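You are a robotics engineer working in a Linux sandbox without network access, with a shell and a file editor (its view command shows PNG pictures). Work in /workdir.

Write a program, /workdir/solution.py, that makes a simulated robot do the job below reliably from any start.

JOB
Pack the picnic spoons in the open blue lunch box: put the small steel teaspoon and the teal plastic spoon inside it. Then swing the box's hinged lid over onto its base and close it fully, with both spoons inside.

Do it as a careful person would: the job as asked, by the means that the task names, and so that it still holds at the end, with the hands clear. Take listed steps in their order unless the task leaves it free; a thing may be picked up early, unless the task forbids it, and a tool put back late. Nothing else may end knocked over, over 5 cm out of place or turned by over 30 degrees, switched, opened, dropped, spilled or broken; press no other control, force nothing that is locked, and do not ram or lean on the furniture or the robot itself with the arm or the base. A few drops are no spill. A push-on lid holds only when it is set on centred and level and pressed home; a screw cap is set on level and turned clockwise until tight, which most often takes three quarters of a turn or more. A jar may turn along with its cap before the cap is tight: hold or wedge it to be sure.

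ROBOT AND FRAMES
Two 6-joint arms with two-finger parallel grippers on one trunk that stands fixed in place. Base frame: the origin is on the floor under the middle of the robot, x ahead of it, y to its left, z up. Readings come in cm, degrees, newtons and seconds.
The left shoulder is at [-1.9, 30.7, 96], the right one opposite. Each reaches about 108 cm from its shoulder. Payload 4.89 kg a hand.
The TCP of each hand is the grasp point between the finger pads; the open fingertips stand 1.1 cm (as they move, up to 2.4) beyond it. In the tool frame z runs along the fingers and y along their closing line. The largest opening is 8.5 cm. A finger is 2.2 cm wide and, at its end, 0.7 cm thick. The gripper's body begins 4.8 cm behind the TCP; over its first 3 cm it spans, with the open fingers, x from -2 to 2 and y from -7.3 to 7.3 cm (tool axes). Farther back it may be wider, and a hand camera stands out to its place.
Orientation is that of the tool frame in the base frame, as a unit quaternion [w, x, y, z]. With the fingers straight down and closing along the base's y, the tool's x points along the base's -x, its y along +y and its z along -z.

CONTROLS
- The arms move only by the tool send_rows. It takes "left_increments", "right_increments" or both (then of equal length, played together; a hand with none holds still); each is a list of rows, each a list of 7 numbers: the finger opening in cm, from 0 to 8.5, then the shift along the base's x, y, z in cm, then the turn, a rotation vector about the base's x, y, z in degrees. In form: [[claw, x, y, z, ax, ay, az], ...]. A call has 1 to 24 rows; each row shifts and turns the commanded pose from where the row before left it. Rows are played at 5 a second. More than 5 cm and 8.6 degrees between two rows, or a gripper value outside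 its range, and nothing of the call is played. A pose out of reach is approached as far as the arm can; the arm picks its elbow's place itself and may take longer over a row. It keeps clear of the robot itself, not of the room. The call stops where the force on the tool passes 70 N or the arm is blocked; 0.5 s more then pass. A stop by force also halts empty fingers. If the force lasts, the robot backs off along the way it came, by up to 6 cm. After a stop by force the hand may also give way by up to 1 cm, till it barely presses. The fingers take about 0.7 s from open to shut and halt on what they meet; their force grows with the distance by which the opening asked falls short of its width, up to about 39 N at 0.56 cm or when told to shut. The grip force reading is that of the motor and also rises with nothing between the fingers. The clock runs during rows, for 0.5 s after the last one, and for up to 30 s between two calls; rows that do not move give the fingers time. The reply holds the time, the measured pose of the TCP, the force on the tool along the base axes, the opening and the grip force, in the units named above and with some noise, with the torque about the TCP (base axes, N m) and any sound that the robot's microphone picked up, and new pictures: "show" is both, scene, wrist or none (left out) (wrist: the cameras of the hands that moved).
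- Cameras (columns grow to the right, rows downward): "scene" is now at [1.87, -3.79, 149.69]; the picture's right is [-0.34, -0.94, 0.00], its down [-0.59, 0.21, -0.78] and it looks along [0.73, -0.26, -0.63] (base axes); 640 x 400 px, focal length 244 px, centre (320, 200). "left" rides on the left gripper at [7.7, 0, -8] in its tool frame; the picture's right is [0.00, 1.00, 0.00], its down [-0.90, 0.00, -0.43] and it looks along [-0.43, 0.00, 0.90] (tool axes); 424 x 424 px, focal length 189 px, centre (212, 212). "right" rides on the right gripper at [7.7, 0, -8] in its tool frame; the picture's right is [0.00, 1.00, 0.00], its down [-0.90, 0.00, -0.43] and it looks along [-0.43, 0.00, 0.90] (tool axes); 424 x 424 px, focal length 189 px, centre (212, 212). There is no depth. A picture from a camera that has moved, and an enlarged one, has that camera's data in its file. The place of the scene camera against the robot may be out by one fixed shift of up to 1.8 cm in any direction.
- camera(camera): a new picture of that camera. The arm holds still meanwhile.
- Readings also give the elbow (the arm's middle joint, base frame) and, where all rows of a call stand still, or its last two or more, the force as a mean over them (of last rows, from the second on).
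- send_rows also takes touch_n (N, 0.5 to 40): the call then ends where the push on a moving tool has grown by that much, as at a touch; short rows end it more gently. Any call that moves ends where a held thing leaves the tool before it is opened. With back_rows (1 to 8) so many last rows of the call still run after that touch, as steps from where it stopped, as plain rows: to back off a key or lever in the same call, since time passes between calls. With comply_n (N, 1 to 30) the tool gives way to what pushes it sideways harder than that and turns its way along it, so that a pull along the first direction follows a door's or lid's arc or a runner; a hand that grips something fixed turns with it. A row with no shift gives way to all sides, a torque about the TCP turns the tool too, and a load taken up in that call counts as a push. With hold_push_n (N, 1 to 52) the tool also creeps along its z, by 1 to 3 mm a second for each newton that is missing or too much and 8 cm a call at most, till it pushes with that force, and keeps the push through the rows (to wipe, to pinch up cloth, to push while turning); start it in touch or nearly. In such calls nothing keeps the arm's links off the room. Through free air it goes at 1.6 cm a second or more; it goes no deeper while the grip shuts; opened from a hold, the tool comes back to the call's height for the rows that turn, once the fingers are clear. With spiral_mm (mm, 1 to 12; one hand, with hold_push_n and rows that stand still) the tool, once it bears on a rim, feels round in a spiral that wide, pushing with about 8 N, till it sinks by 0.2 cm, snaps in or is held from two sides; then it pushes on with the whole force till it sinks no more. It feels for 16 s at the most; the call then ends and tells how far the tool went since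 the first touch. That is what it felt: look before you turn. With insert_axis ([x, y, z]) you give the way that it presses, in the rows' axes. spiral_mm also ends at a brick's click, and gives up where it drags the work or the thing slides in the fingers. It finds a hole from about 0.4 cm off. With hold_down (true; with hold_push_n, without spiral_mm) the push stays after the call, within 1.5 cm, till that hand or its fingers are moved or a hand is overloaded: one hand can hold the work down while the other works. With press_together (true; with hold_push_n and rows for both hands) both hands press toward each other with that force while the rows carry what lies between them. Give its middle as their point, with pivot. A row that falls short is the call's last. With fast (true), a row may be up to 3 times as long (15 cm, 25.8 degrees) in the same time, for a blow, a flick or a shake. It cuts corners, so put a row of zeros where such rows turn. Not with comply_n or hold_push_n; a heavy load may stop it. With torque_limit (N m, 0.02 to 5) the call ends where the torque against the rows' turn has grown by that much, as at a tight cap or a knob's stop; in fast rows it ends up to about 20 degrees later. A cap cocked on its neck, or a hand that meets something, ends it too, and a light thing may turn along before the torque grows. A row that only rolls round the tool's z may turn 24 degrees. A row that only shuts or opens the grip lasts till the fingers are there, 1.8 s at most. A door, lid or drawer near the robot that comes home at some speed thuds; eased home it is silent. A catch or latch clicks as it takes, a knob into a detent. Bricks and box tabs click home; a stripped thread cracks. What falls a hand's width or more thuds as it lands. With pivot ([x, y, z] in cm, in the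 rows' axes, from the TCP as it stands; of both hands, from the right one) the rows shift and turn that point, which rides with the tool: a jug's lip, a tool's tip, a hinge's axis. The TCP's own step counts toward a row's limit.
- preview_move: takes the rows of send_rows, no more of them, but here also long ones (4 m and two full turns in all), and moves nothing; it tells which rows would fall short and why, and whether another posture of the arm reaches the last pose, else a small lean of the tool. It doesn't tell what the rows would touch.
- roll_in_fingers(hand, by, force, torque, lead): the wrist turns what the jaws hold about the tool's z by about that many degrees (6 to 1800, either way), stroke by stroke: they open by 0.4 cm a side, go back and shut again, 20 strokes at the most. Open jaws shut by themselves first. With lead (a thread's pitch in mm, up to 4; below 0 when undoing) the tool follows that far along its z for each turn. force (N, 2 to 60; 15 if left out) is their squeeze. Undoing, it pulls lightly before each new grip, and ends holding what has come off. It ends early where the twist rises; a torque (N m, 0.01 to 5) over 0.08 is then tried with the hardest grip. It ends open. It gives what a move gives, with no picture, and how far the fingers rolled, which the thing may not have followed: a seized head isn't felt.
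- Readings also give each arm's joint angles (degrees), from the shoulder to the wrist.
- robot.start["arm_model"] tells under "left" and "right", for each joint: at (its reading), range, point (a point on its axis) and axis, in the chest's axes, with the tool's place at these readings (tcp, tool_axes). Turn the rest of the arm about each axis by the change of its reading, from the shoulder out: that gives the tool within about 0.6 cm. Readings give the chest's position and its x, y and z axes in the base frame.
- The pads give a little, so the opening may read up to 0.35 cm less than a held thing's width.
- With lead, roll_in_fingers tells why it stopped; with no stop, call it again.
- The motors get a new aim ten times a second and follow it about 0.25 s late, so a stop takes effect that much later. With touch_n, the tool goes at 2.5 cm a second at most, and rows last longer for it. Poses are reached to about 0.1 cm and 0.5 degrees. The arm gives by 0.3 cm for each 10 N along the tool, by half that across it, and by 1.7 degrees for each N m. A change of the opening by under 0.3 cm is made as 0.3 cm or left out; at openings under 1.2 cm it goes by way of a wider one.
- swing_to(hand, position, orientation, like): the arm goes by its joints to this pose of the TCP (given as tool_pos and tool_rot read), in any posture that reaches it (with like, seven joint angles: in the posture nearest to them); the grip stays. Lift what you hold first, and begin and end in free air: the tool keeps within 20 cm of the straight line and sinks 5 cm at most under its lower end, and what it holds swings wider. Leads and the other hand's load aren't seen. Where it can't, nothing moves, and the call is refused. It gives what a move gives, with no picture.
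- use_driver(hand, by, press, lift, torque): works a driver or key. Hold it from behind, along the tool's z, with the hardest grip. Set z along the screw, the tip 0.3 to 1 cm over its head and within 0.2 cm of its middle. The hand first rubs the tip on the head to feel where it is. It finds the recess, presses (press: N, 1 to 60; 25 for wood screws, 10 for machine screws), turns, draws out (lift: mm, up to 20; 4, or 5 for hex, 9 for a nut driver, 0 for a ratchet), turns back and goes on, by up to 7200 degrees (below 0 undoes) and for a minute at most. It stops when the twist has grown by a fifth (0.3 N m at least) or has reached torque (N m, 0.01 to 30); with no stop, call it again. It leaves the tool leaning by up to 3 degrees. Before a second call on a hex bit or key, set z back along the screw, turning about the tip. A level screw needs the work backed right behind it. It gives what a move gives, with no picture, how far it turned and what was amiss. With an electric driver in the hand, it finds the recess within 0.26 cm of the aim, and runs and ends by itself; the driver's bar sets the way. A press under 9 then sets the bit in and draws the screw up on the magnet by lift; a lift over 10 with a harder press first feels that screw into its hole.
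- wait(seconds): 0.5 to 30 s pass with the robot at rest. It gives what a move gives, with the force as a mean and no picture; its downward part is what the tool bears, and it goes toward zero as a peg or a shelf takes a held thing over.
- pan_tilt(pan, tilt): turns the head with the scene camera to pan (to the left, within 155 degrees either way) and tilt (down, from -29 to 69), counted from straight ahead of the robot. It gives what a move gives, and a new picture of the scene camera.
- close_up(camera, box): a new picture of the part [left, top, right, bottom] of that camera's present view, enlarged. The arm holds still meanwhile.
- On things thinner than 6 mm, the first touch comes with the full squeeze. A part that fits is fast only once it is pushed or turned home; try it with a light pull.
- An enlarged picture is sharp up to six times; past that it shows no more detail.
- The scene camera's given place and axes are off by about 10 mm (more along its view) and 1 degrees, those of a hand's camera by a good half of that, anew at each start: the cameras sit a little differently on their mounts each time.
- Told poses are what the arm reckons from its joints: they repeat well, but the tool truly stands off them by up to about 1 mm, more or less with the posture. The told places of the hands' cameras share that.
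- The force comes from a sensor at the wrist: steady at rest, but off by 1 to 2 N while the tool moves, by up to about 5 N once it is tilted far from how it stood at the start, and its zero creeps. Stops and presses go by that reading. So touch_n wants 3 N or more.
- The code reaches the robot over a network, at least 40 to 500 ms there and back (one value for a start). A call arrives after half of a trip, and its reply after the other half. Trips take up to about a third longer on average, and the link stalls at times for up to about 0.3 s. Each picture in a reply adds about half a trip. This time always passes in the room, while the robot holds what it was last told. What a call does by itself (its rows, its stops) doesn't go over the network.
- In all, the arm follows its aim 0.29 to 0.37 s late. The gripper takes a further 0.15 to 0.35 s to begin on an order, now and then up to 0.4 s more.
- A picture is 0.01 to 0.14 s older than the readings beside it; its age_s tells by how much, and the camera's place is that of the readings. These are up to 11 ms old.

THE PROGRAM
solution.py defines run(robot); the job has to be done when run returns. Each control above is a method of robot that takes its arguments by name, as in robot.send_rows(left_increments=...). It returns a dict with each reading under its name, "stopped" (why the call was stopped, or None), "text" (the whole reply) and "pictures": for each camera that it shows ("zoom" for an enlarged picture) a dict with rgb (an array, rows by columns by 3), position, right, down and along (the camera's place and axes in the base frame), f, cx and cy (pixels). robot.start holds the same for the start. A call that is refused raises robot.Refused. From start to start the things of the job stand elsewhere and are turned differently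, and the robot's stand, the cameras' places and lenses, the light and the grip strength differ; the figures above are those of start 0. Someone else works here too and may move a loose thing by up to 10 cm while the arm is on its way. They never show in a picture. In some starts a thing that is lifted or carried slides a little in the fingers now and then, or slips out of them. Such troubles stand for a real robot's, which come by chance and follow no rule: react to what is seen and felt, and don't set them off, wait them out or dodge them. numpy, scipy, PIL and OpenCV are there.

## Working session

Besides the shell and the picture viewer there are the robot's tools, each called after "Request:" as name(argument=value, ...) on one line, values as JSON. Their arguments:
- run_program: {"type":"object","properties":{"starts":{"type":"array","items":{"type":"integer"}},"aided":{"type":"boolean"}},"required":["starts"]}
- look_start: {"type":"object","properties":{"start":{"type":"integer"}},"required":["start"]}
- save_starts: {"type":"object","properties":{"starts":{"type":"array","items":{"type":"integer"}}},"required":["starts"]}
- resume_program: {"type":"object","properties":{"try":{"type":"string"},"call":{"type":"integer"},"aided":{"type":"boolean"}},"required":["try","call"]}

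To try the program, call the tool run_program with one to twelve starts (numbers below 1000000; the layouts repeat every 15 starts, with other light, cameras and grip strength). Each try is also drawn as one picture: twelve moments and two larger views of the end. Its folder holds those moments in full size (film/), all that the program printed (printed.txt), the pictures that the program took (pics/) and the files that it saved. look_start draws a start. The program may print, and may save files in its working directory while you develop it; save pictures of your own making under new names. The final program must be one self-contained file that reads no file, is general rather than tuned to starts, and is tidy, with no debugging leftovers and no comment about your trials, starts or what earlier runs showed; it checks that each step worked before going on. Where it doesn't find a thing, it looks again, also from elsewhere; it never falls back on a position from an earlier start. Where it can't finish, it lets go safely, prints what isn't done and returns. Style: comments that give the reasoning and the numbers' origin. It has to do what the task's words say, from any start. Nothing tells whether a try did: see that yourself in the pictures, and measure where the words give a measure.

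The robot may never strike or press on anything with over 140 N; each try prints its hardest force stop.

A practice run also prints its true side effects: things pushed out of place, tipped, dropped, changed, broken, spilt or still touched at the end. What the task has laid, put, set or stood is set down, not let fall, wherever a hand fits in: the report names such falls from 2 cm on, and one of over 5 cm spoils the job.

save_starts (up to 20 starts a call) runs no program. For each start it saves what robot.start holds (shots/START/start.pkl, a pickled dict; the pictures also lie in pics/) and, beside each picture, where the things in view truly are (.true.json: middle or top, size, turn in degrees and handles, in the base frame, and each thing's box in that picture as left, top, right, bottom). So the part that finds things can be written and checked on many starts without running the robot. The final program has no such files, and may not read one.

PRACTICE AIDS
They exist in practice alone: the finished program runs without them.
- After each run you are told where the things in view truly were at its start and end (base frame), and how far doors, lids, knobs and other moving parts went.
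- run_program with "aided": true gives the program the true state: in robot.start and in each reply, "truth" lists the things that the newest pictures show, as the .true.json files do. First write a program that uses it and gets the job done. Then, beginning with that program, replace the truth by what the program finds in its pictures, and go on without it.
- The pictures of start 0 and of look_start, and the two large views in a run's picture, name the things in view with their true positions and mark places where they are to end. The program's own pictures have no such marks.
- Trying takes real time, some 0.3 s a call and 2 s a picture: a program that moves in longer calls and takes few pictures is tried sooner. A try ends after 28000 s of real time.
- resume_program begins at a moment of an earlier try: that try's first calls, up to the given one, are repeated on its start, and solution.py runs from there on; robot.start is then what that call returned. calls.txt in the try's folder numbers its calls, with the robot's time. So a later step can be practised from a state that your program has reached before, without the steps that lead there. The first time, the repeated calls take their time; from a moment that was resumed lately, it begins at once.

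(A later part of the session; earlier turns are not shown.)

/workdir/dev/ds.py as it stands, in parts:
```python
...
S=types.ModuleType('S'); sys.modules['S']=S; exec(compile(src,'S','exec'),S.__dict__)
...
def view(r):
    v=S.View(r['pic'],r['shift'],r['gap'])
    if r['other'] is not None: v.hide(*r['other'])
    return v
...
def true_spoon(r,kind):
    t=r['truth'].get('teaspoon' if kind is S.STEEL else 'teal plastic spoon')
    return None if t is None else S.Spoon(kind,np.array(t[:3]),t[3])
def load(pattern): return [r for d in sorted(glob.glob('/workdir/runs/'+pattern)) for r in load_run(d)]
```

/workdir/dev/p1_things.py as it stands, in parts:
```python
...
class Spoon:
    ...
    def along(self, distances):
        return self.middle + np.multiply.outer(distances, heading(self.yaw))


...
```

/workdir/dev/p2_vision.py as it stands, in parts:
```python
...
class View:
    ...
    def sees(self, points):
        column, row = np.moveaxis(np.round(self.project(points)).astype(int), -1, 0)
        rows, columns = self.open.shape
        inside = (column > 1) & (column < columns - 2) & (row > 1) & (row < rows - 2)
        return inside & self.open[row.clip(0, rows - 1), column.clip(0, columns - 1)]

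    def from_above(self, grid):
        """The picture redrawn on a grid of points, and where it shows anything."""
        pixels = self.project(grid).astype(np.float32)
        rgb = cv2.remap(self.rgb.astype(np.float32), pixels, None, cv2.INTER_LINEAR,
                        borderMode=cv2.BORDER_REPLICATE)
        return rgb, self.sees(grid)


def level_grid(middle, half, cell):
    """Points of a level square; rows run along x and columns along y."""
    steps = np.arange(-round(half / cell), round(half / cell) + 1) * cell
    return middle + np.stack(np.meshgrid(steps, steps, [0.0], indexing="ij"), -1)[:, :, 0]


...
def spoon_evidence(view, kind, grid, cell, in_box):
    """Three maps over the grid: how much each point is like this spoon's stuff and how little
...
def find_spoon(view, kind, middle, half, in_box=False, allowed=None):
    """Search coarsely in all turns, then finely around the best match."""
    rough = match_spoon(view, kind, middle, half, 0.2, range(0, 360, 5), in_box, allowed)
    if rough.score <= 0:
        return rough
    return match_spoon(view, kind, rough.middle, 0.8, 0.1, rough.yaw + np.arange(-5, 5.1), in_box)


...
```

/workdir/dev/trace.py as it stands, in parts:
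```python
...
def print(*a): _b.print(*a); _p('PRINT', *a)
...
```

Request:
run_program(starts=[8,9,10,11,12,13,14,4], aided=true)

```text
start 8: the program ran to its end; ended at 146 s after 76 calls; force stops 0; side effects: none; picture: runs/010_start8/film.png
truly, at the start (base frame, cm): teaspoon middle [70.2, 3.4, 91.7], turned -56.0 degrees; lunch box top [64.9, -26.1, 91.4], turned 142.0 degrees; teal plastic spoon middle [66.5, 14.1, 91.7], turned -180.0 degrees; lunch box lid middle [58.0, -34.9, 102.0], turned to 105.0 degrees (shut 0.0, open 105.0); lid middle [79.4, -47.6, 112.0], turned 179.0 degrees; lunch box middle [64.9, -26.1, 93.1], turned 142.0 degrees
truly, at the end (base frame, cm): lunch box lid middle [65.0, -26.0, 97.7], turned to -0.0 degrees (shut 0.0, open 105.0); lid middle [79.4, -47.6, 112.0], turned 179.0 degrees; lunch box middle [64.8, -26.2, 93.1], turned 142.0 degrees; water bottle middle [79.4, -47.6, 101.6], turned 179.0 degrees
truly, parts that move: lunch box lid turns from 0 (shut) to 105 (open) degrees: 105 at the start, -0 to 105 on the way, -0 at the end; top dish cupboard drawer slides from 0 (shut) to 475 (open) mm: 0 at the start, 0 to 0 on the way, 0 at the end; left dish cupboard cupboard door turns from 0 (shut) to 94 (open) degrees: 0 at the start, 0 to 0 on the way, 0 at the end; second dish cupboard drawer slides from 0 (shut) to 475 (open) mm: 0 at the start, 0 to 0 on the way, 0 at the end
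Done: both spoons are in the lunch box and its lid is latched.

start 9: the program ran to its end; ended at 393 s after 154 calls; force stops 0; side effects: none; picture: runs/010_start9/film.png
truly, at the start (base frame, cm): teaspoon middle [68.1, 11.3, 91.7], turned 45.0 degrees; lunch box top [75.8, -8.1, 91.4], turned 43.0 degrees; teal plastic spoon middle [81.6, 19.5, 91.7], turned -67.0 degrees; lunch box lid middle [68.2, 0.1, 102.0], turned to 105.0 degrees (shut 0.0, open 105.0)
truly, at the end (base frame, cm): teaspoon middle [70.1, 10.1, 91.7], turned 110.0 degrees; lunch box top [75.8, -8.1, 91.4], turned 43.0 degrees; teal plastic spoon middle [77.1, -9.4, 92.1], turned -137.0 degrees; lunch box lid middle [68.2, 0.1, 102.0], turned to 105.0 degrees (shut 0.0, open 105.0)
truly, parts that move: lunch box lid turns from 0 (shut) to 105 (open) degrees: 105 at the start, 105 to 105 on the way, 105 at the end; left dish cupboard cupboard door turns from 0 (shut) to 94 (open) degrees: 0 at the start, 0 to 0 on the way, 0 at the end; top dish cupboard drawer slides from 0 (shut) to 475 (open) mm: 0 at the start, 0 to 0 on the way, 0 at the end; second dish cupboard drawer slides from 0 (shut) to 475 (open) mm: 0 at the start, 0 to 0 on the way, 0 at the end
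Trying again: the fingers missed the steel teaspoon.
Trying again: the fingers missed the steel teaspoon.
Trying again: the left hand has no clear way.
Trying again: the left hand has no clear way.
Trying again: the left hand has no clear way.
Trying again: the left hand has no clear way.
Stopped: the steel teaspoon could not be got into the box.
Not done: the steel teaspoon is not in the box; the lid is not shut.

start 10: the program ran to its end; ended at 374 s after 153 calls; force stops 0; side effects: teaspoon was let fall 2 cm into its place; picture: runs/010_start10/film.png
truly, at the start (base frame, cm): teaspoon middle [73.3, 1.9, 91.7], turned 93.0 degrees; lunch box top [72.9, -17.8, 91.4], turned -26.0 degrees; teal plastic spoon middle [69.7, 19.6, 91.7], turned -3.0 degrees; lunch box lid middle [77.9, -7.8, 102.0], turned to 105.0 degrees (shut 0.0, open 105.0)
truly, at the end (base frame, cm): teaspoon middle [72.9, 0.8, 91.7], turned 94.0 degrees; lunch box top [72.9, -17.8, 91.4], turned -26.0 degrees; teal plastic spoon middle [71.9, -19.6, 92.1], turned -26.0 degrees; lunch box lid middle [77.9, -7.8, 102.0], turned to 105.0 degrees (shut 0.0, open 105.0); lid middle [82.2, -52.3, 112.0], turned 180.0 degrees
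truly, parts that move: lunch box lid turns from 0 (shut) to 105 (open) degrees: 105 at the start, 105 to 105 on the way, 105 at the end; top dish cupboard drawer slides from 0 (shut) to 475 (open) mm: 0 at the start, 0 to 0 on the way, 0 at the end; second dish cupboard drawer slides from 0 (shut) to 475 (open) mm: 0 at the start, 0 to 0 on the way, 0 at the end; left dish cupboard cupboard door turns from 0 (shut) to 94 (open) degrees: 0 at the start, 0 to 0 on the way, 0 at the end
Trying again: the right hand has no clear way.
Trying again: the teal spoon slipped out of the fingers.
Trying again: the right hand has no clear way.
Trying again: the right hand has no clear way.
Trying again: the right hand has no clear way.
Trying again: the right hand has no clear way.
Trying again: the steel teaspoon slipped out of the fingers.
Stopped: the steel teaspoon could not be got into the box.
Not done: the steel teaspoon is not in the box; the lid is not shut.

start 11: the program ran to its end; ended at 242 s after 106 calls; force stops 0; side effects: none; picture: runs/010_start11/film.png
truly, at the start (base frame, cm): teaspoon middle [78.2, 20.5, 91.7], turned -177.0 degrees; lunch box top [73.7, -22.2, 91.4], turned -98.0 degrees; teal plastic spoon middle [64.3, 29.6, 91.7], turned -76.0 degrees; lunch box lid middle [84.8, -23.8, 102.0], turned to 105.0 degrees (shut 0.0, open 105.0); lid middle [88.2, -35.7, 112.0], turned -177.0 degrees; lunch box middle [73.7, -22.2, 93.1], turned -98.0 degrees; water bottle middle [88.2, -35.7, 101.6], turned -177.0 degrees
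truly, at the end (base frame, cm): lunch box lid middle [73.5, -22.2, 97.7], turned to -0.0 degrees (shut 0.0, open 105.0)
truly, parts that move: lunch box lid turns from 0 (shut) to 105 (open) degrees: 105 at the start, -0 to 105 on the way, -0 at the end; top dish cupboard drawer slides from 0 (shut) to 475 (open) mm: 0 at the start, 0 to 0 on the way, 0 at the end; second dish cupboard drawer slides from 0 (shut) to 475 (open) mm: 0 at the start, 0 to 0 on the way, 0 at the end; left dish cupboard cupboard door turns from 0 (shut) to 94 (open) degrees: 0 at the start, 0 to 0 on the way, 0 at the end
Trying again: the steel teaspoon slipped out of the fingers.
Trying again: the teal spoon slipped out of the fingers.
Done: both spoons are in the lunch box and its lid is latched.

start 12: the program ran to its end; ended at 434 s after 171 calls; force stops 0; side effects: none; picture: runs/010_start12/film.png
truly, at the start (base frame, cm): teaspoon middle [87.8, 23.4, 91.7], turned -58.0 degrees; lunch box top [89.4, -17.7, 91.4], turned -31.0 degrees; teal plastic spoon middle [81.0, 3.5, 91.7], turned -169.0 degrees; lunch box lid middle [95.1, -8.1, 102.0], turned to 105.0 degrees (shut 0.0, open 105.0)
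truly, at the end (base frame, cm): teaspoon middle [83.4, 22.7, 91.7], turned -164.0 degrees; lunch box top [89.4, -17.7, 91.4], turned -31.0 degrees; teal plastic spoon middle [88.3, -19.2, 92.1], turned 149.0 degrees; lunch box lid middle [95.1, -8.1, 102.0], turned to 105.0 degrees (shut 0.0, open 105.0)
truly, parts that move: lunch box lid turns from 0 (shut) to 105 (open) degrees: 105 at the start, 105 to 105 on the way, 105 at the end; top dish cupboard drawer slides from 0 (shut) to 475 (open) mm: 0 at the start, 0 to 0 on the way, 0 at the end; second dish cupboard drawer slides from 0 (shut) to 475 (open) mm: 0 at the start, 0 to 0 on the way, 0 at the end; left dish cupboard cupboard door turns from 0 (shut) to 94 (open) degrees: 0 at the start, 0 to 0 on the way, 0 at the end
Trying again: the fingers missed the steel teaspoon.
Trying again: the steel teaspoon was not found.
Trying again: the steel teaspoon was not found.
Trying again: the steel teaspoon was not found.
Trying again: the steel teaspoon was not found.
Trying again: the steel teaspoon was not found.
Stopped: the steel teaspoon could not be got into the box.
Not done: the steel teaspoon is not in the box; the lid is not shut.

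start 13: the program ran to its end; ended at 476 s after 191 calls; force stops 0; side effects: none; picture: runs/010_start13/film.png
truly, at the start (base frame, cm): teaspoon middle [58.9, 14.5, 91.7], turned -93.0 degrees; lunch box top [79.1, -9.7, 91.4], turned -137.0 degrees; teal plastic spoon middle [65.8, 30.6, 91.7], turned -80.0 degrees; lunch box lid middle [86.7, -17.8, 102.0], turned to 105.0 degrees (shut 0.0, open 105.0); lid middle [82.4, -32.3, 112.0], turned 179.0 degrees
truly, at the end (base frame, cm): teaspoon middle [58.9, 14.5, 91.7], turned -93.0 degrees; lunch box top [79.1, -9.6, 91.4], turned -137.0 degrees; teal plastic spoon middle [77.7, -8.2, 92.1], turned -137.0 degrees; lunch box lid middle [86.7, -17.8, 102.0], turned to 105.0 degrees (shut 0.0, open 105.0); lid middle [82.4, -32.3, 112.0], turned 179.0 degrees
truly, parts that move: lunch box lid turns from 0 (shut) to 105 (open) degrees: 105 at the start, 105 to 105 on the way, 105 at the end; top dish cupboard drawer slides from 0 (shut) to 475 (open) mm: 0 at the start, 0 to 0 on the way, 0 at the end; second dish cupboard drawer slides from 0 (shut) to 475 (open) mm: 0 at the start, 0 to 0 on the way, 0 at the end; left dish cupboard cupboard door turns from 0 (shut) to 94 (open) degrees: 0 at the start, 0 to 0 on the way, 0 at the end
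Trying again: the steel teaspoon was not found.
Trying again: the teal spoon slipped out of the fingers.
Trying again: the steel teaspoon was not found.
Trying again: the steel teaspoon was not found.
Trying again: the steel teaspoon was not found.
Trying again: the steel teaspoon was not found.
Trying again: the steel teaspoon was not found.
Stopped: the steel teaspoon could not be got into the box.
Not done: the steel teaspoon is not in the box; the lid is not shut.

start 14: the program ran to its end; ended at 164 s after 78 calls; force stops 0; side effects: none; picture: runs/010_start14/film.png
truly, at the start (base frame, cm): teaspoon middle [70.3, 2.6, 91.7], turned -16.0 degrees; lunch box top [66.0, -15.4, 91.4], turned -65.0 degrees; teal plastic spoon middle [74.3, 15.5, 91.7], turned -150.0 degrees; lunch box lid middle [76.1, -10.6, 102.0], turned to 105.0 degrees (shut 0.0, open 105.0); lunch box middle [66.0, -15.4, 93.1], turned -65.0 degrees; lid middle [79.4, -55.9, 112.0], turned 177.0 degrees
truly, at the end (base frame, cm): lunch box lid middle [65.9, -15.5, 97.7], turned to -0.0 degrees (shut 0.0, open 105.0); lid middle [79.4, -55.9, 112.0], turned 177.0 degrees
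truly, parts that move: lunch box lid turns from 0 (shut) to 105 (open) degrees: 105 at the start, 0 to 105 on the way, -0 at the end; top dish cupboard drawer slides from 0 (shut) to 475 (open) mm: 0 at the start, 0 to 0 on the way, 0 at the end; second dish cupboard drawer slides from 0 (shut) to 475 (open) mm: 0 at the start, 0 to 0 on the way, 0 at the end; left dish cupboard cupboard door turns from 0 (shut) to 94 (open) degrees: 0 at the start, 0 to 0 on the way, 0 at the end
Done: both spoons are in the lunch box and its lid is latched.

start 4: the program ran to its end; ended at 291 s after 111 calls; force stops 0; side effects: none; picture: runs/010_start4/film.png
truly, at the start (base frame, cm): teaspoon middle [91.9, 4.1, 91.7], turned -105.0 degrees; lunch box top [92.3, -13.2, 91.4], turned -11.0 degrees; teal plastic spoon middle [87.1, 21.3, 91.6], turned -6.0 degrees; lunch box lid middle [94.4, -2.3, 102.0], turned to 105.0 degrees (shut 0.0, open 105.0)
truly, at the end (base frame, cm): teaspoon middle [92.2, 3.7, 91.7], turned -118.0 degrees; lunch box top [92.3, -13.2, 91.4], turned -11.0 degrees; teal plastic spoon middle [91.4, -15.1, 92.1], turned -11.0 degrees; lunch box lid middle [94.4, -2.3, 102.0], turned to 105.0 degrees (shut 0.0, open 105.0)
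truly, parts that move: lunch box lid turns from 0 (shut) to 105 (open) degrees: 105 at the start, 105 to 105 on the way, 105 at the end; top dish cupboard drawer slides from 0 (shut) to 475 (open) mm: 0 at the start, 0 to 0 on the way, 0 at the end; second dish cupboard drawer slides from 0 (shut) to 475 (open) mm: 0 at the start, 0 to 0 on the way, 0 at the end; left dish cupboard cupboard door turns from 0 (shut) to 94 (open) degrees: 0 at the start, 0 to 0 on the way, 0 at the end
Trying again: the fingers missed the steel teaspoon.
Trying again: no hand can take the steel teaspoon where it lies.
Trying again: no hand can take the steel teaspoon where it lies.
Trying again: the fingers missed the steel teaspoon.
Trying again: the fingers missed the steel teaspoon.
Trying again: the fingers missed the steel teaspoon.
Stopped: the steel teaspoon could not be got into the box.
Not done: the steel teaspoon is not in the box; the lid is not shut.
```

```bash
cd /workdir; cat > dev/tr.sh <<'EOF'
#!/bin/bash
# tr.sh run from-regex lines
grep -v "lunch boxT\|mount_error\|camera \|outline_holds True\|find_spoon teal.*s=0.00" /workdir/runs/$1/trace.txt | sed 's/^ *//; s/STOP stopped in row [0-9]* ([a-z]* hand): /STOP /; s/the force on the tool chan.*/touch/; s/ [0-9.]*s$//; s/teal plastic spoon/teal/' | cut -c1-120 | sed -n "/$2/,\$p" | head -${3:-60}
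EOF
chmod +x dev/tr.sh; echo == 9; dev/tr.sh 010_start9 "^pack" 32; dev/tr.sh 010_start9 "^pack" 400 | grep -A22 "take_stock.* 1 h" | head -52; echo == 4; dev/tr.sh 010_start4 "^pack" 34
```

```text
== 9
pack t 20.0
search t 20.0
#13 t22.9 l n6 [71.55, 16.65, 129.72] Fz 0.1 gap 0.0  
find_spoon stee[68.4 11.2 92. ] 45 s=0.69
find_spoon teal[81.7 19.4 92. ] -66 s=0.94
#15 t32.5 l n18 [61.69, 8.27, 105.26] Fz -0.2 gap 0.0  
find_spoon stee[68.1 11.4 92. ] 44 s=0.85
choose_move -> move 42 left at-1.5 f180 p0 r16,0.0 None  0 h=91.31
pick t 32.5
#17 t36.6 l n1 [61.71, 8.29, 105.24] Fz -0.1 gap 3.2  
#18 t38.3 l n3 [65.01, 12.45, 103.93] Fz -0.8 gap 3.2  
#19 t40.4 l n5 [66.56, 10.8, 96.25] Fz 0.1 gap 3.2  
#20 t43.5 l n13 [66.58, 10.8, 93.85] Fz 1.2 gap 3.2 STOP touch
#21 t44.8 l n1 [66.56, 10.81, 93.94] Fz 0.0 gap 3.2  
#22 t47.1 l n1 [66.55, 10.8, 94.18] Fz 2.0 gap 0.0 STOP the held thing left the tool; the commanded p 
TRUE teaspoon [68.6, 11.2, 91.7] 53.0 13
#23 t48.9 l n1 [66.53, 10.82, 94.05] Fz 0.4 gap 3.2  
TRUE teaspoon [69.2, 10.7, 91.7] 56.0 18
#24 t51.2 l n6 [65.11, 12.45, 103.97] Fz -0.1 gap 3.2  
PRINT Trying again: the fingers missed the steel teaspoon.
#25 t54.2 l n9 [67.14, -6.74, 115.02] Fz -0.9 gap 3.2  
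find_box box[75.7 -8.  91.1] -46.4 lid 105 0.98
find_spoon stee[67.4 -6.2 92.2] -134 s=0.43
take_stock -> None  0 h=91.31
pack t 54.2
#27 t63.4 l n24 [73.64, 13.03, 114.89] Fz 0.2 gap 3.2  
#28 t68.1 l n18 [79.19, 24.93, 105.8] Fz 0.5 gap 3.2  
find_spoon teal[81.7 19.6 92. ] -67 s=0.94
choose_move -> move 10 left at-1.5 f180 p0 r0,0.0 None  0 h=91.31
pick t 68.1
#30 t72.0 l n3 [81.09, 20.96, 103.73] Fz 0.5 gap 3.2  
#31 t74.1 l n5 [81.1, 20.98, 95.67] Fz 0.3 gap 3.2  
take_stock -> None  1 h=90.99
pack t 101.2
#45 t109.0 l n17 [45.03, 32.02, 125.91] Fz -0.2 gap 2.16  
#46 t112.5 r n12 [63.22, -14.6, 109.92] Fz 1.0 gap 0.0  
find_spoon stee[60.7  5.7 91.7] 95 s=-0.00
search t 112.5
#48 t117.6 r n12 [45.0, -41.9, 125.98] Fz 1.2 gap 0.0  
#49 t120.0 l n6 [57.71, 22.98, 124.32] Fz -0.3 gap 2.16  
find_spoon stee[69.4 10.6 91.7] 53 s=0.45
#51 t125.1 l n6 [45.01, 31.98, 125.97] Fz -0.3 gap 2.16  
#52 t131.0 r n24 [59.48, 4.9, 109.84] Fz 0.0 gap 0.0  
#53 t132.9 r n4 [63.45, 8.75, 105.53] Fz -0.5 gap 0.0  
find_spoon stee[69.4 10.7 91.7] 54 s=0.85
choose_move -> move 60 right at-1.5 f180 p0 r16,0.0 None  1 h=90.99
pick t 132.9
#55 t137.2 r n1 [63.44, 8.73, 105.54] Fz -0.6 gap 3.2  
#56 t138.8 r n3 [66.22, 11.18, 103.65] Fz 0.4 gap 3.2  
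#57 t140.9 r n5 [68.01, 9.9, 95.88] Fz -0.4 gap 3.2  
#58 t143.7 r n10 [67.94, 9.9, 93.84] Fz 0.5 gap 3.2 STOP touch
#59 t144.9 r n1 [67.93, 9.92, 93.97] Fz -0.7 gap 3.2  
#60 t146.5 r n1 [67.94, 9.92, 93.97] Fz -0.4 gap 0.0 STOP the held thing left the tool; the commanded  
TRUE teaspoon [70.0, 10.4, 91.7] 65.0 18
#61 t148.4 r n1 [67.93, 9.92, 93.97] Fz -0.6 gap 3.2  
--
take_stock -> None  1 h=90.99
pack t 154.4
#65 t161.3 r n12 [59.86, -19.09, 100.03] Fz 1.8 gap 3.2  
find_spoon stee[61.   0.4 91.7] 95 s=-0.01
search t 161.3
#67 t168.2 r n21 [45.01, -41.98, 125.99] Fz 0.7 gap 3.2  
#68 t170.5 l n6 [57.76, 23.27, 124.19] Fz 0.1 gap 2.16  
find_spoon stee[70.8 10.  91.7] 68 s=0.43
#70 t176.7 l n12 [67.32, 11.28, 111.0] Fz 0.3 gap 2.16  
find_spoon stee[70.8 10.1 91.7] 69 s=0.84
choose_move -> move 65 left at0.0 f180 p-20 r0,0.0 None  1 h=90.99
pick t 176.7
#72 t180.4 l n1 [67.32, 11.29, 111.0] Fz 0.2 gap 3.16  
#73 t182.3 l n4 [72.02, 13.33, 103.19] Fz 1.3 gap 3.16  
#74 t184.4 l n5 [70.98, 10.77, 95.59] Fz 0.6 gap 3.16  
#75 t187.0 l n10 [71.0, 10.76, 93.58] Fz 2.1 gap 3.16 STOP touch
#76 t188.3 l n1 [70.98, 10.77, 93.7] Fz 0.9 gap 3.16  
#77 t190.2 l n1 [70.98, 10.77, 93.7] Fz 0.5 gap 0.64  
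TRUE teaspoon [70.7, 10.1, 91.7] 72.0 15
#78 t192.4 l n6 [71.48, 11.92, 99.09] Fz 0.4 gap 0.64  
TRUE teaspoon [71.1, 11.2, 97.1] 72.0 15
put_in_box t 192.4
put_on_counter t 192.4
--
take_stock -> None  1 h=90.99
pack t 209.8
#86 t216.1 l n9 [67.42, 11.32, 111.03] Fz 0.5 gap 2.2  
find_spoon stee[70.8 10.1 91.7] 69 s=0.84
== 4
pack t 16.1
search t 16.1
#13 t19.5 r n12 [44.86, -41.99, 125.93] Fz -1.4 gap 0.0  
#14 t22.8 l n12 [82.35, 12.14, 126.32] Fz 0.3 gap 0.0  
find_spoon stee[92.   4.1 91.5] -101 s=0.69
find_spoon teal[87.  21.3 91.5] -6 s=0.97
#16 t29.8 l n9 [89.91, 8.99, 105.59] Fz -0.8 gap 0.0  
find_spoon stee[91.8  3.7 91.5] -101 s=0.73
free_places t 29.8
#18 t36.3 l n15 [45.13, 32.05, 126.16] Fz -0.1 gap 0.0  
#19 t40.6 r n18 [82.11, -15.38, 125.46] Fz -0.5 gap 0.0  
choose_move -> move 108 left at-1.5 f0 p-10 r12,0 stee[91.4 11.6 91.5] 0 s=1.00  0 h=90.79
pick t 40.6
#21 t45.9 l n1 [45.04, 31.92, 126.05] Fz 0.0 gap 3.2  
#22 t50.2 r n18 [45.07, -41.92, 126.0] Fz -1.3 gap 0.0  
#23 t54.0 l n15 [90.32, 7.35, 103.43] Fz 0.5 gap 3.2  
#24 t55.5 l n4 [91.78, 5.66, 95.79] Fz 0.0 gap 3.2  
#25 t57.9 l n13 [91.76, 5.68, 93.86] Fz 1.1 gap 3.2 STOP touch
#26 t58.9 l n1 [91.74, 5.67, 93.96] Fz 0.3 gap 3.2  
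#27 t60.4 l n1 [91.75, 5.68, 94.24] Fz 4.1 gap 0.0  
TRUE teaspoon [91.9, 4.1, 91.7] -115.0 10
#28 t62.2 l n1 [91.75, 5.69, 94.25] Fz -0.3 gap 3.2  
TRUE teaspoon [91.6, 4.1, 91.7] -115.0 18
#29 t64.1 l n6 [90.34, 7.35, 103.15] Fz -0.4 gap 3.2  
PRINT Trying again: the fingers missed the steel teaspoon.
#30 t67.7 l n12 [82.41, -13.69, 108.36] Fz -0.5 gap 3.2  
find_box box[ 92.2 -13.   90.9] -100.5 lid 105 0.99
find_spoon stee[101.2  -7.7  92. ] -14 s=0.30
take_stock -> None  0 h=90.79
pack t 67.7
#32 t75.5 l n21 [89.94, 21.34, 106.21] Fz 0.1 gap 3.2  
find_spoon teal[87.3 21.3 91.5] -6 s=0.99
free_places t 75.5
#34 t79.8 l n9 [75.81, 4.99, 123.05] Fz 0.1 gap 3.2  
```

```bash
cd /workdir; for r in runs/009_start* runs/010_start*; do grep -H -B4 -A1 "held thing left" $r/trace.txt | grep -v "lunch\|camera\|^--" | sed 's/runs.//; s/.trace.txt//; s/  */ /g' | cut -c1-105 | tail -n +2; done | grep -v "start9" | head -70; dev/tr.sh 010_start10 "^pack" 400 | tail -22
```

```text
009_start5- #27 t50.0 r n1 [77.31, 7.27, 93.57] Fz 0.6 gap 3.19 
009_start5- #28 t51.6 r n1 [77.31, 7.27, 93.56] Fz 0.4 gap 0.72 
009_start5- TRUE teaspoon [78.4, 6.6, 91.7] -35.0 1
009_start5: #29 t53.5 r n6 [77.21, 7.1, 98.65] Fz 0.1 gap 0.0 STOP stopped in row 6 (right hand): the hel
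009_start5- TRUE teaspoon [77.8, 7.1, 91.7] -33.0 18
009_start6- #52 t89.3 l n1 [73.08, 15.42, 93.64] Fz 0.5 gap 3.21 
009_start6- #53 t90.9 l n1 [73.09, 15.42, 93.64] Fz 0.3 gap 0.87 
009_start6- TRUE teal plastic spoon [74.1, 13.6, 91.7] -62.0 1
009_start6: #54 t92.4 l n6 [72.89, 15.72, 97.83] Fz -0.4 gap 0.0 STOP stopped in row 5 (left hand): the h
009_start6- TRUE teal plastic spoon [73.6, 15.2, 91.7] -65.0 5
009_start7- #27 t51.3 r n1 [82.94, 0.93, 93.56] Fz 0.3 gap 3.19 
009_start7- #28 t52.9 r n1 [82.94, 0.93, 93.56] Fz 0.4 gap 0.76 
009_start7- TRUE teaspoon [81.8, 1.2, 91.7] 165.0 0
009_start7: #29 t54.7 r n6 [82.37, 1.07, 99.11] Fz 0.0 gap 0.0 STOP stopped in row 6 (right hand): the he
009_start7- TRUE teaspoon [83.1, 0.8, 91.7] 175.0 13
010_start10- #42 t90.1 r n6 [67.34, 19.51, 99.1] Fz -1.1 gap 0.79 
010_start10- TRUE teal plastic spoon [68.9, 19.4, 97.3] -4.0 0
010_start10-put_in_box t 90.1
010_start10: #43 t92.4 r n23 [65.91, 13.55, 106.25] Fz -0.2 gap 0.0 STOP stopped in row 4 (right hand): t
010_start10- TRUE teal plastic spoon [63.6, 17.1, 91.7] -5.0 1
010_start10- #147 t358.6 l n10 [73.16, 2.67, 93.53] Fz 0.9 gap 3.19 STOP stopped in row 8 (left hand): th
010_start10- #148 t359.7 l n1 [73.17, 2.67, 93.59] Fz -0.3 gap 3.19 
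010_start10- #149 t361.1 l n1 [73.17, 2.67, 93.59] Fz -0.1 gap 0.59 
010_start10- TRUE teaspoon [73.2, 1.7, 91.7] 93.0 0
010_start10: #150 t363.0 l n6 [73.16, 3.25, 99.07] Fz -0.5 gap 0.0 STOP stopped in row 6 (left hand): the
010_start10- TRUE teaspoon [72.9, 0.8, 91.7] 94.0 13
010_start11- #22 t41.9 l n1 [79.63, 20.54, 93.48] Fz -0.5 gap 3.19 
010_start11- #23 t43.5 l n1 [79.64, 20.54, 93.48] Fz -0.3 gap 0.72 
010_start11- TRUE teaspoon [78.2, 20.5, 91.7] -178.0 0
010_start11: #24 t45.7 l n6 [79.65, 20.56, 99.13] Fz -0.3 gap 0.0 STOP stopped in row 6 (left hand): the 
010_start11- TRUE teaspoon [81.0, 20.6, 91.7] -176.0 5
010_start11- TRUE teal plastic spoon [64.1, 29.6, 91.7] -75.0 3
010_start11- #39 t94.1 l n6 [63.77, 30.96, 99.1] Fz -0.4 gap 0.84 
010_start11- TRUE teal plastic spoon [64.2, 29.5, 97.3] -75.0 3
010_start11-put_on_counter t 94.1
010_start11: #40 t97.2 l n11 [63.63, 2.09, 96.46] Fz -0.3 gap 0.0 STOP stopped in row 11 (left hand): the
010_start11- TRUE teal plastic spoon [63.0, 9.3, 91.7] -90.0 5
010_start13- #42 t101.8 l n1 [65.42, 32.13, 93.56] Fz 0.2 gap 3.19 
010_start13- #43 t103.2 l n1 [65.42, 32.13, 93.58] Fz 0.1 gap 0.84 
010_start13- TRUE teal plastic spoon [65.7, 30.6, 91.7] -80.0 1
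010_start13: #44 t105.1 l n6 [65.45, 32.11, 99.16] Fz -0.3 gap 0.0 STOP stopped in row 6 (left hand): the
010_start13- TRUE teal plastic spoon [65.5, 31.7, 91.7] -82.0 1
find_spoon stee[73.1  2.3 91.6] 93 s=0.57
choose_move -> move 33 left at0.0 f180 p-10 r0,0.0 None  1 h=90.88
pick t 343.4
#143 t347.1 l n1 [45.01, 31.95, 126.04] Fz -0.9 gap 3.19  
#144 t351.2 r n16 [45.07, -42.0, 126.04] Fz 0.7 gap 2.2  
#145 t354.6 l n12 [73.05, 3.94, 103.27] Fz -0.3 gap 3.19  
#146 t356.2 l n4 [73.19, 2.63, 95.41] Fz 0.2 gap 3.19  
#147 t358.6 l n10 [73.16, 2.67, 93.53] Fz 0.9 gap 3.19 STOP touch
#148 t359.7 l n1 [73.17, 2.67, 93.59] Fz -0.3 gap 3.19  
#149 t361.1 l n1 [73.17, 2.67, 93.59] Fz -0.1 gap 0.59  
TRUE teaspoon [73.2, 1.7, 91.7] 93.0 0
#150 t363.0 l n6 [73.16, 3.25, 99.07] Fz -0.5 gap 0.0 STOP the held thing left the tool; the commanded p 
TRUE teaspoon [72.9, 0.8, 91.7] 94.0 13
PRINT Trying again: the steel teaspoon slipped out of the fingers.
#151 t366.8 l n12 [67.65, -20.25, 109.93] Fz 0.5 gap 0.0  
find_box box[ 72.9 -17.8  91.1] -115.8 lid 106 0.99
find_spoon stee[70.7 -8.6 92.2] 155 s=0.34
find_spoon teal[ 72.  -19.8  92.2] -26 s=0.97
take_stock -> None  1 h=90.88
PRINT Stopped: the steel teaspoon could not be got into the box.
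#153 t373.6 l n15 [45.01, 31.92, 125.95] Fz -0.9 gap 0.0  
PRINT Not done: the steel teaspoon is not in the box; the lid is not shut.
```

```bash
cd /workdir; dev/tr.sh 010_start13 "^find_front" 16 | grep -v "^#"; dev/tr.sh 010_start12 "^find_front" 75 | grep -v "^#" | tail -42 ; cd dev; cat > t4.py <<'EOF'
from ds import *
import sys
ims=[]
for run,lo in (('010_start13',11),('010_start12',50)):
  k=0
  for r in load(run):
    sp=true_spoon(r,S.STEEL); v=view(r)
    if r['n']<lo or r['held'] or not v.sees(sp.along([-7,0,7])).all() or np.linalg.norm(sp.middle-v.position)>50: continue
    g=S.level_grid(sp.middle,12,0.1); rgb,seen=v.from_above(g); e,cl,sh=S.spoon_evidence(v,S.STEEL,g,0.1,0)
    print(run,r['n'],round(S.find_spoon(v,S.STEEL,sp.middle,2).score,2),round(np.linalg.norm(sp.middle-v.position)))
    ims.append(np.vstack([np.clip(rgb*1.2,0,255),np.stack([cl,e,e],-1)*255]).astype(np.uint8)); k+=1
    if k==4: break
Image.fromarray(np.hstack(ims)).save('../v/a.png')
EOF
python3 t4.py
```

```text
find_front_edge [56.8  0.  91.1] [ 1. -0.  0.]
find_bottle [ 82.  -33.1 112.1]
view_box t 11.9
TRUE lunch box [79.1, -9.7, 93.1] -137.0 0
find_box box[79.1 -9.7 91.2] 133.3 lid 106 0.97
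pack t 15.2
search t 15.2
find_spoon stee[59.  14.4 91.8] -94 s=0.45
find_spoon teal[66.2 29.7 91.8] -84 s=0.24
find_spoon stee[58.2 14.6 91.8] -82 s=0.29
search t 31.2
find_front_edge [71.3  0.  92.1] [1.  0.1 0. ]
find_bottle [102.5 -43.6 113.1]
view_box t 14.3
TRUE lunch box [89.4, -17.7, 93.1] -31.0 0
find_box box[ 89.9 -17.3  91.5] -120.6 lid 105 0.97
pack t 18.2
search t 18.2
find_spoon stee[86.6 23.2 92.8] -55 s=0.60
find_spoon teal[80.4  4.  92.8] -167 s=0.78
find_spoon stee[87.7 23.7 92.8] -55 s=0.71
free_places t 29.8
choose_move -> move 41 left at-1.5 f180 p0 r0,0 stee[81.3 12.8 92.8] -180 s=1.00  0 h=92.07
pick t 33.6
TRUE teaspoon [87.9, 23.5, 91.7] -56.0 4
TRUE teaspoon [87.9, 23.5, 97.4] -56.0 4
put_on_counter t 58.6
TRUE teaspoon [81.0, 12.7, 94.7] 179.0 4
set_down t 62.9
TRUE teaspoon [81.0, 12.7, 91.7] 179.0 4
TRUE teaspoon [81.0, 12.7, 92.0] 179.0 4
TRUE teaspoon [81.0, 12.7, 91.7] 179.0 0
find_spoon stee[81.2 12.5 91.6] 178 s=0.72
free_places t 78.7
choose_move -> move 43 right at-1.5 f180 p-20 r0,0.0 None  0 h=90.90
pick t 82.5
TRUE teaspoon [83.1, 20.9, 91.7] -171.0 13
TRUE teaspoon [83.4, 22.7, 91.7] -164.0 13
PRINT Trying again: the fingers missed the steel teaspoon.
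find_box box[ 89.7 -17.6  91.4] -120.4 lid 102 0.98
find_spoon stee[ 79.3 -19.4  92.5] -59 s=0.31
take_stock -> None  0 h=90.90
pack t 104.6
find_spoon teal[81.4  3.5 91.6] -169 s=0.96
choose_move -> move 33 right at0.0 f180 p-10 r0,0.0 None  0 h=90.90
pick t 109.6
TRUE teal [81.0, 3.5, 91.7] -169.0 2
TRUE teal [80.4, 3.3, 97.2] -169.0 2
put_in_box t 120.7
010_start13 15 0.45 38
010_start13 18 0.29 21
010_start13 20 0.16 39
010_start13 36 0.47 38
010_start12 53 0.51 33
010_start12 73 0.51 41
010_start12 76 0.4 21
010_start12 79 0.47 41
```

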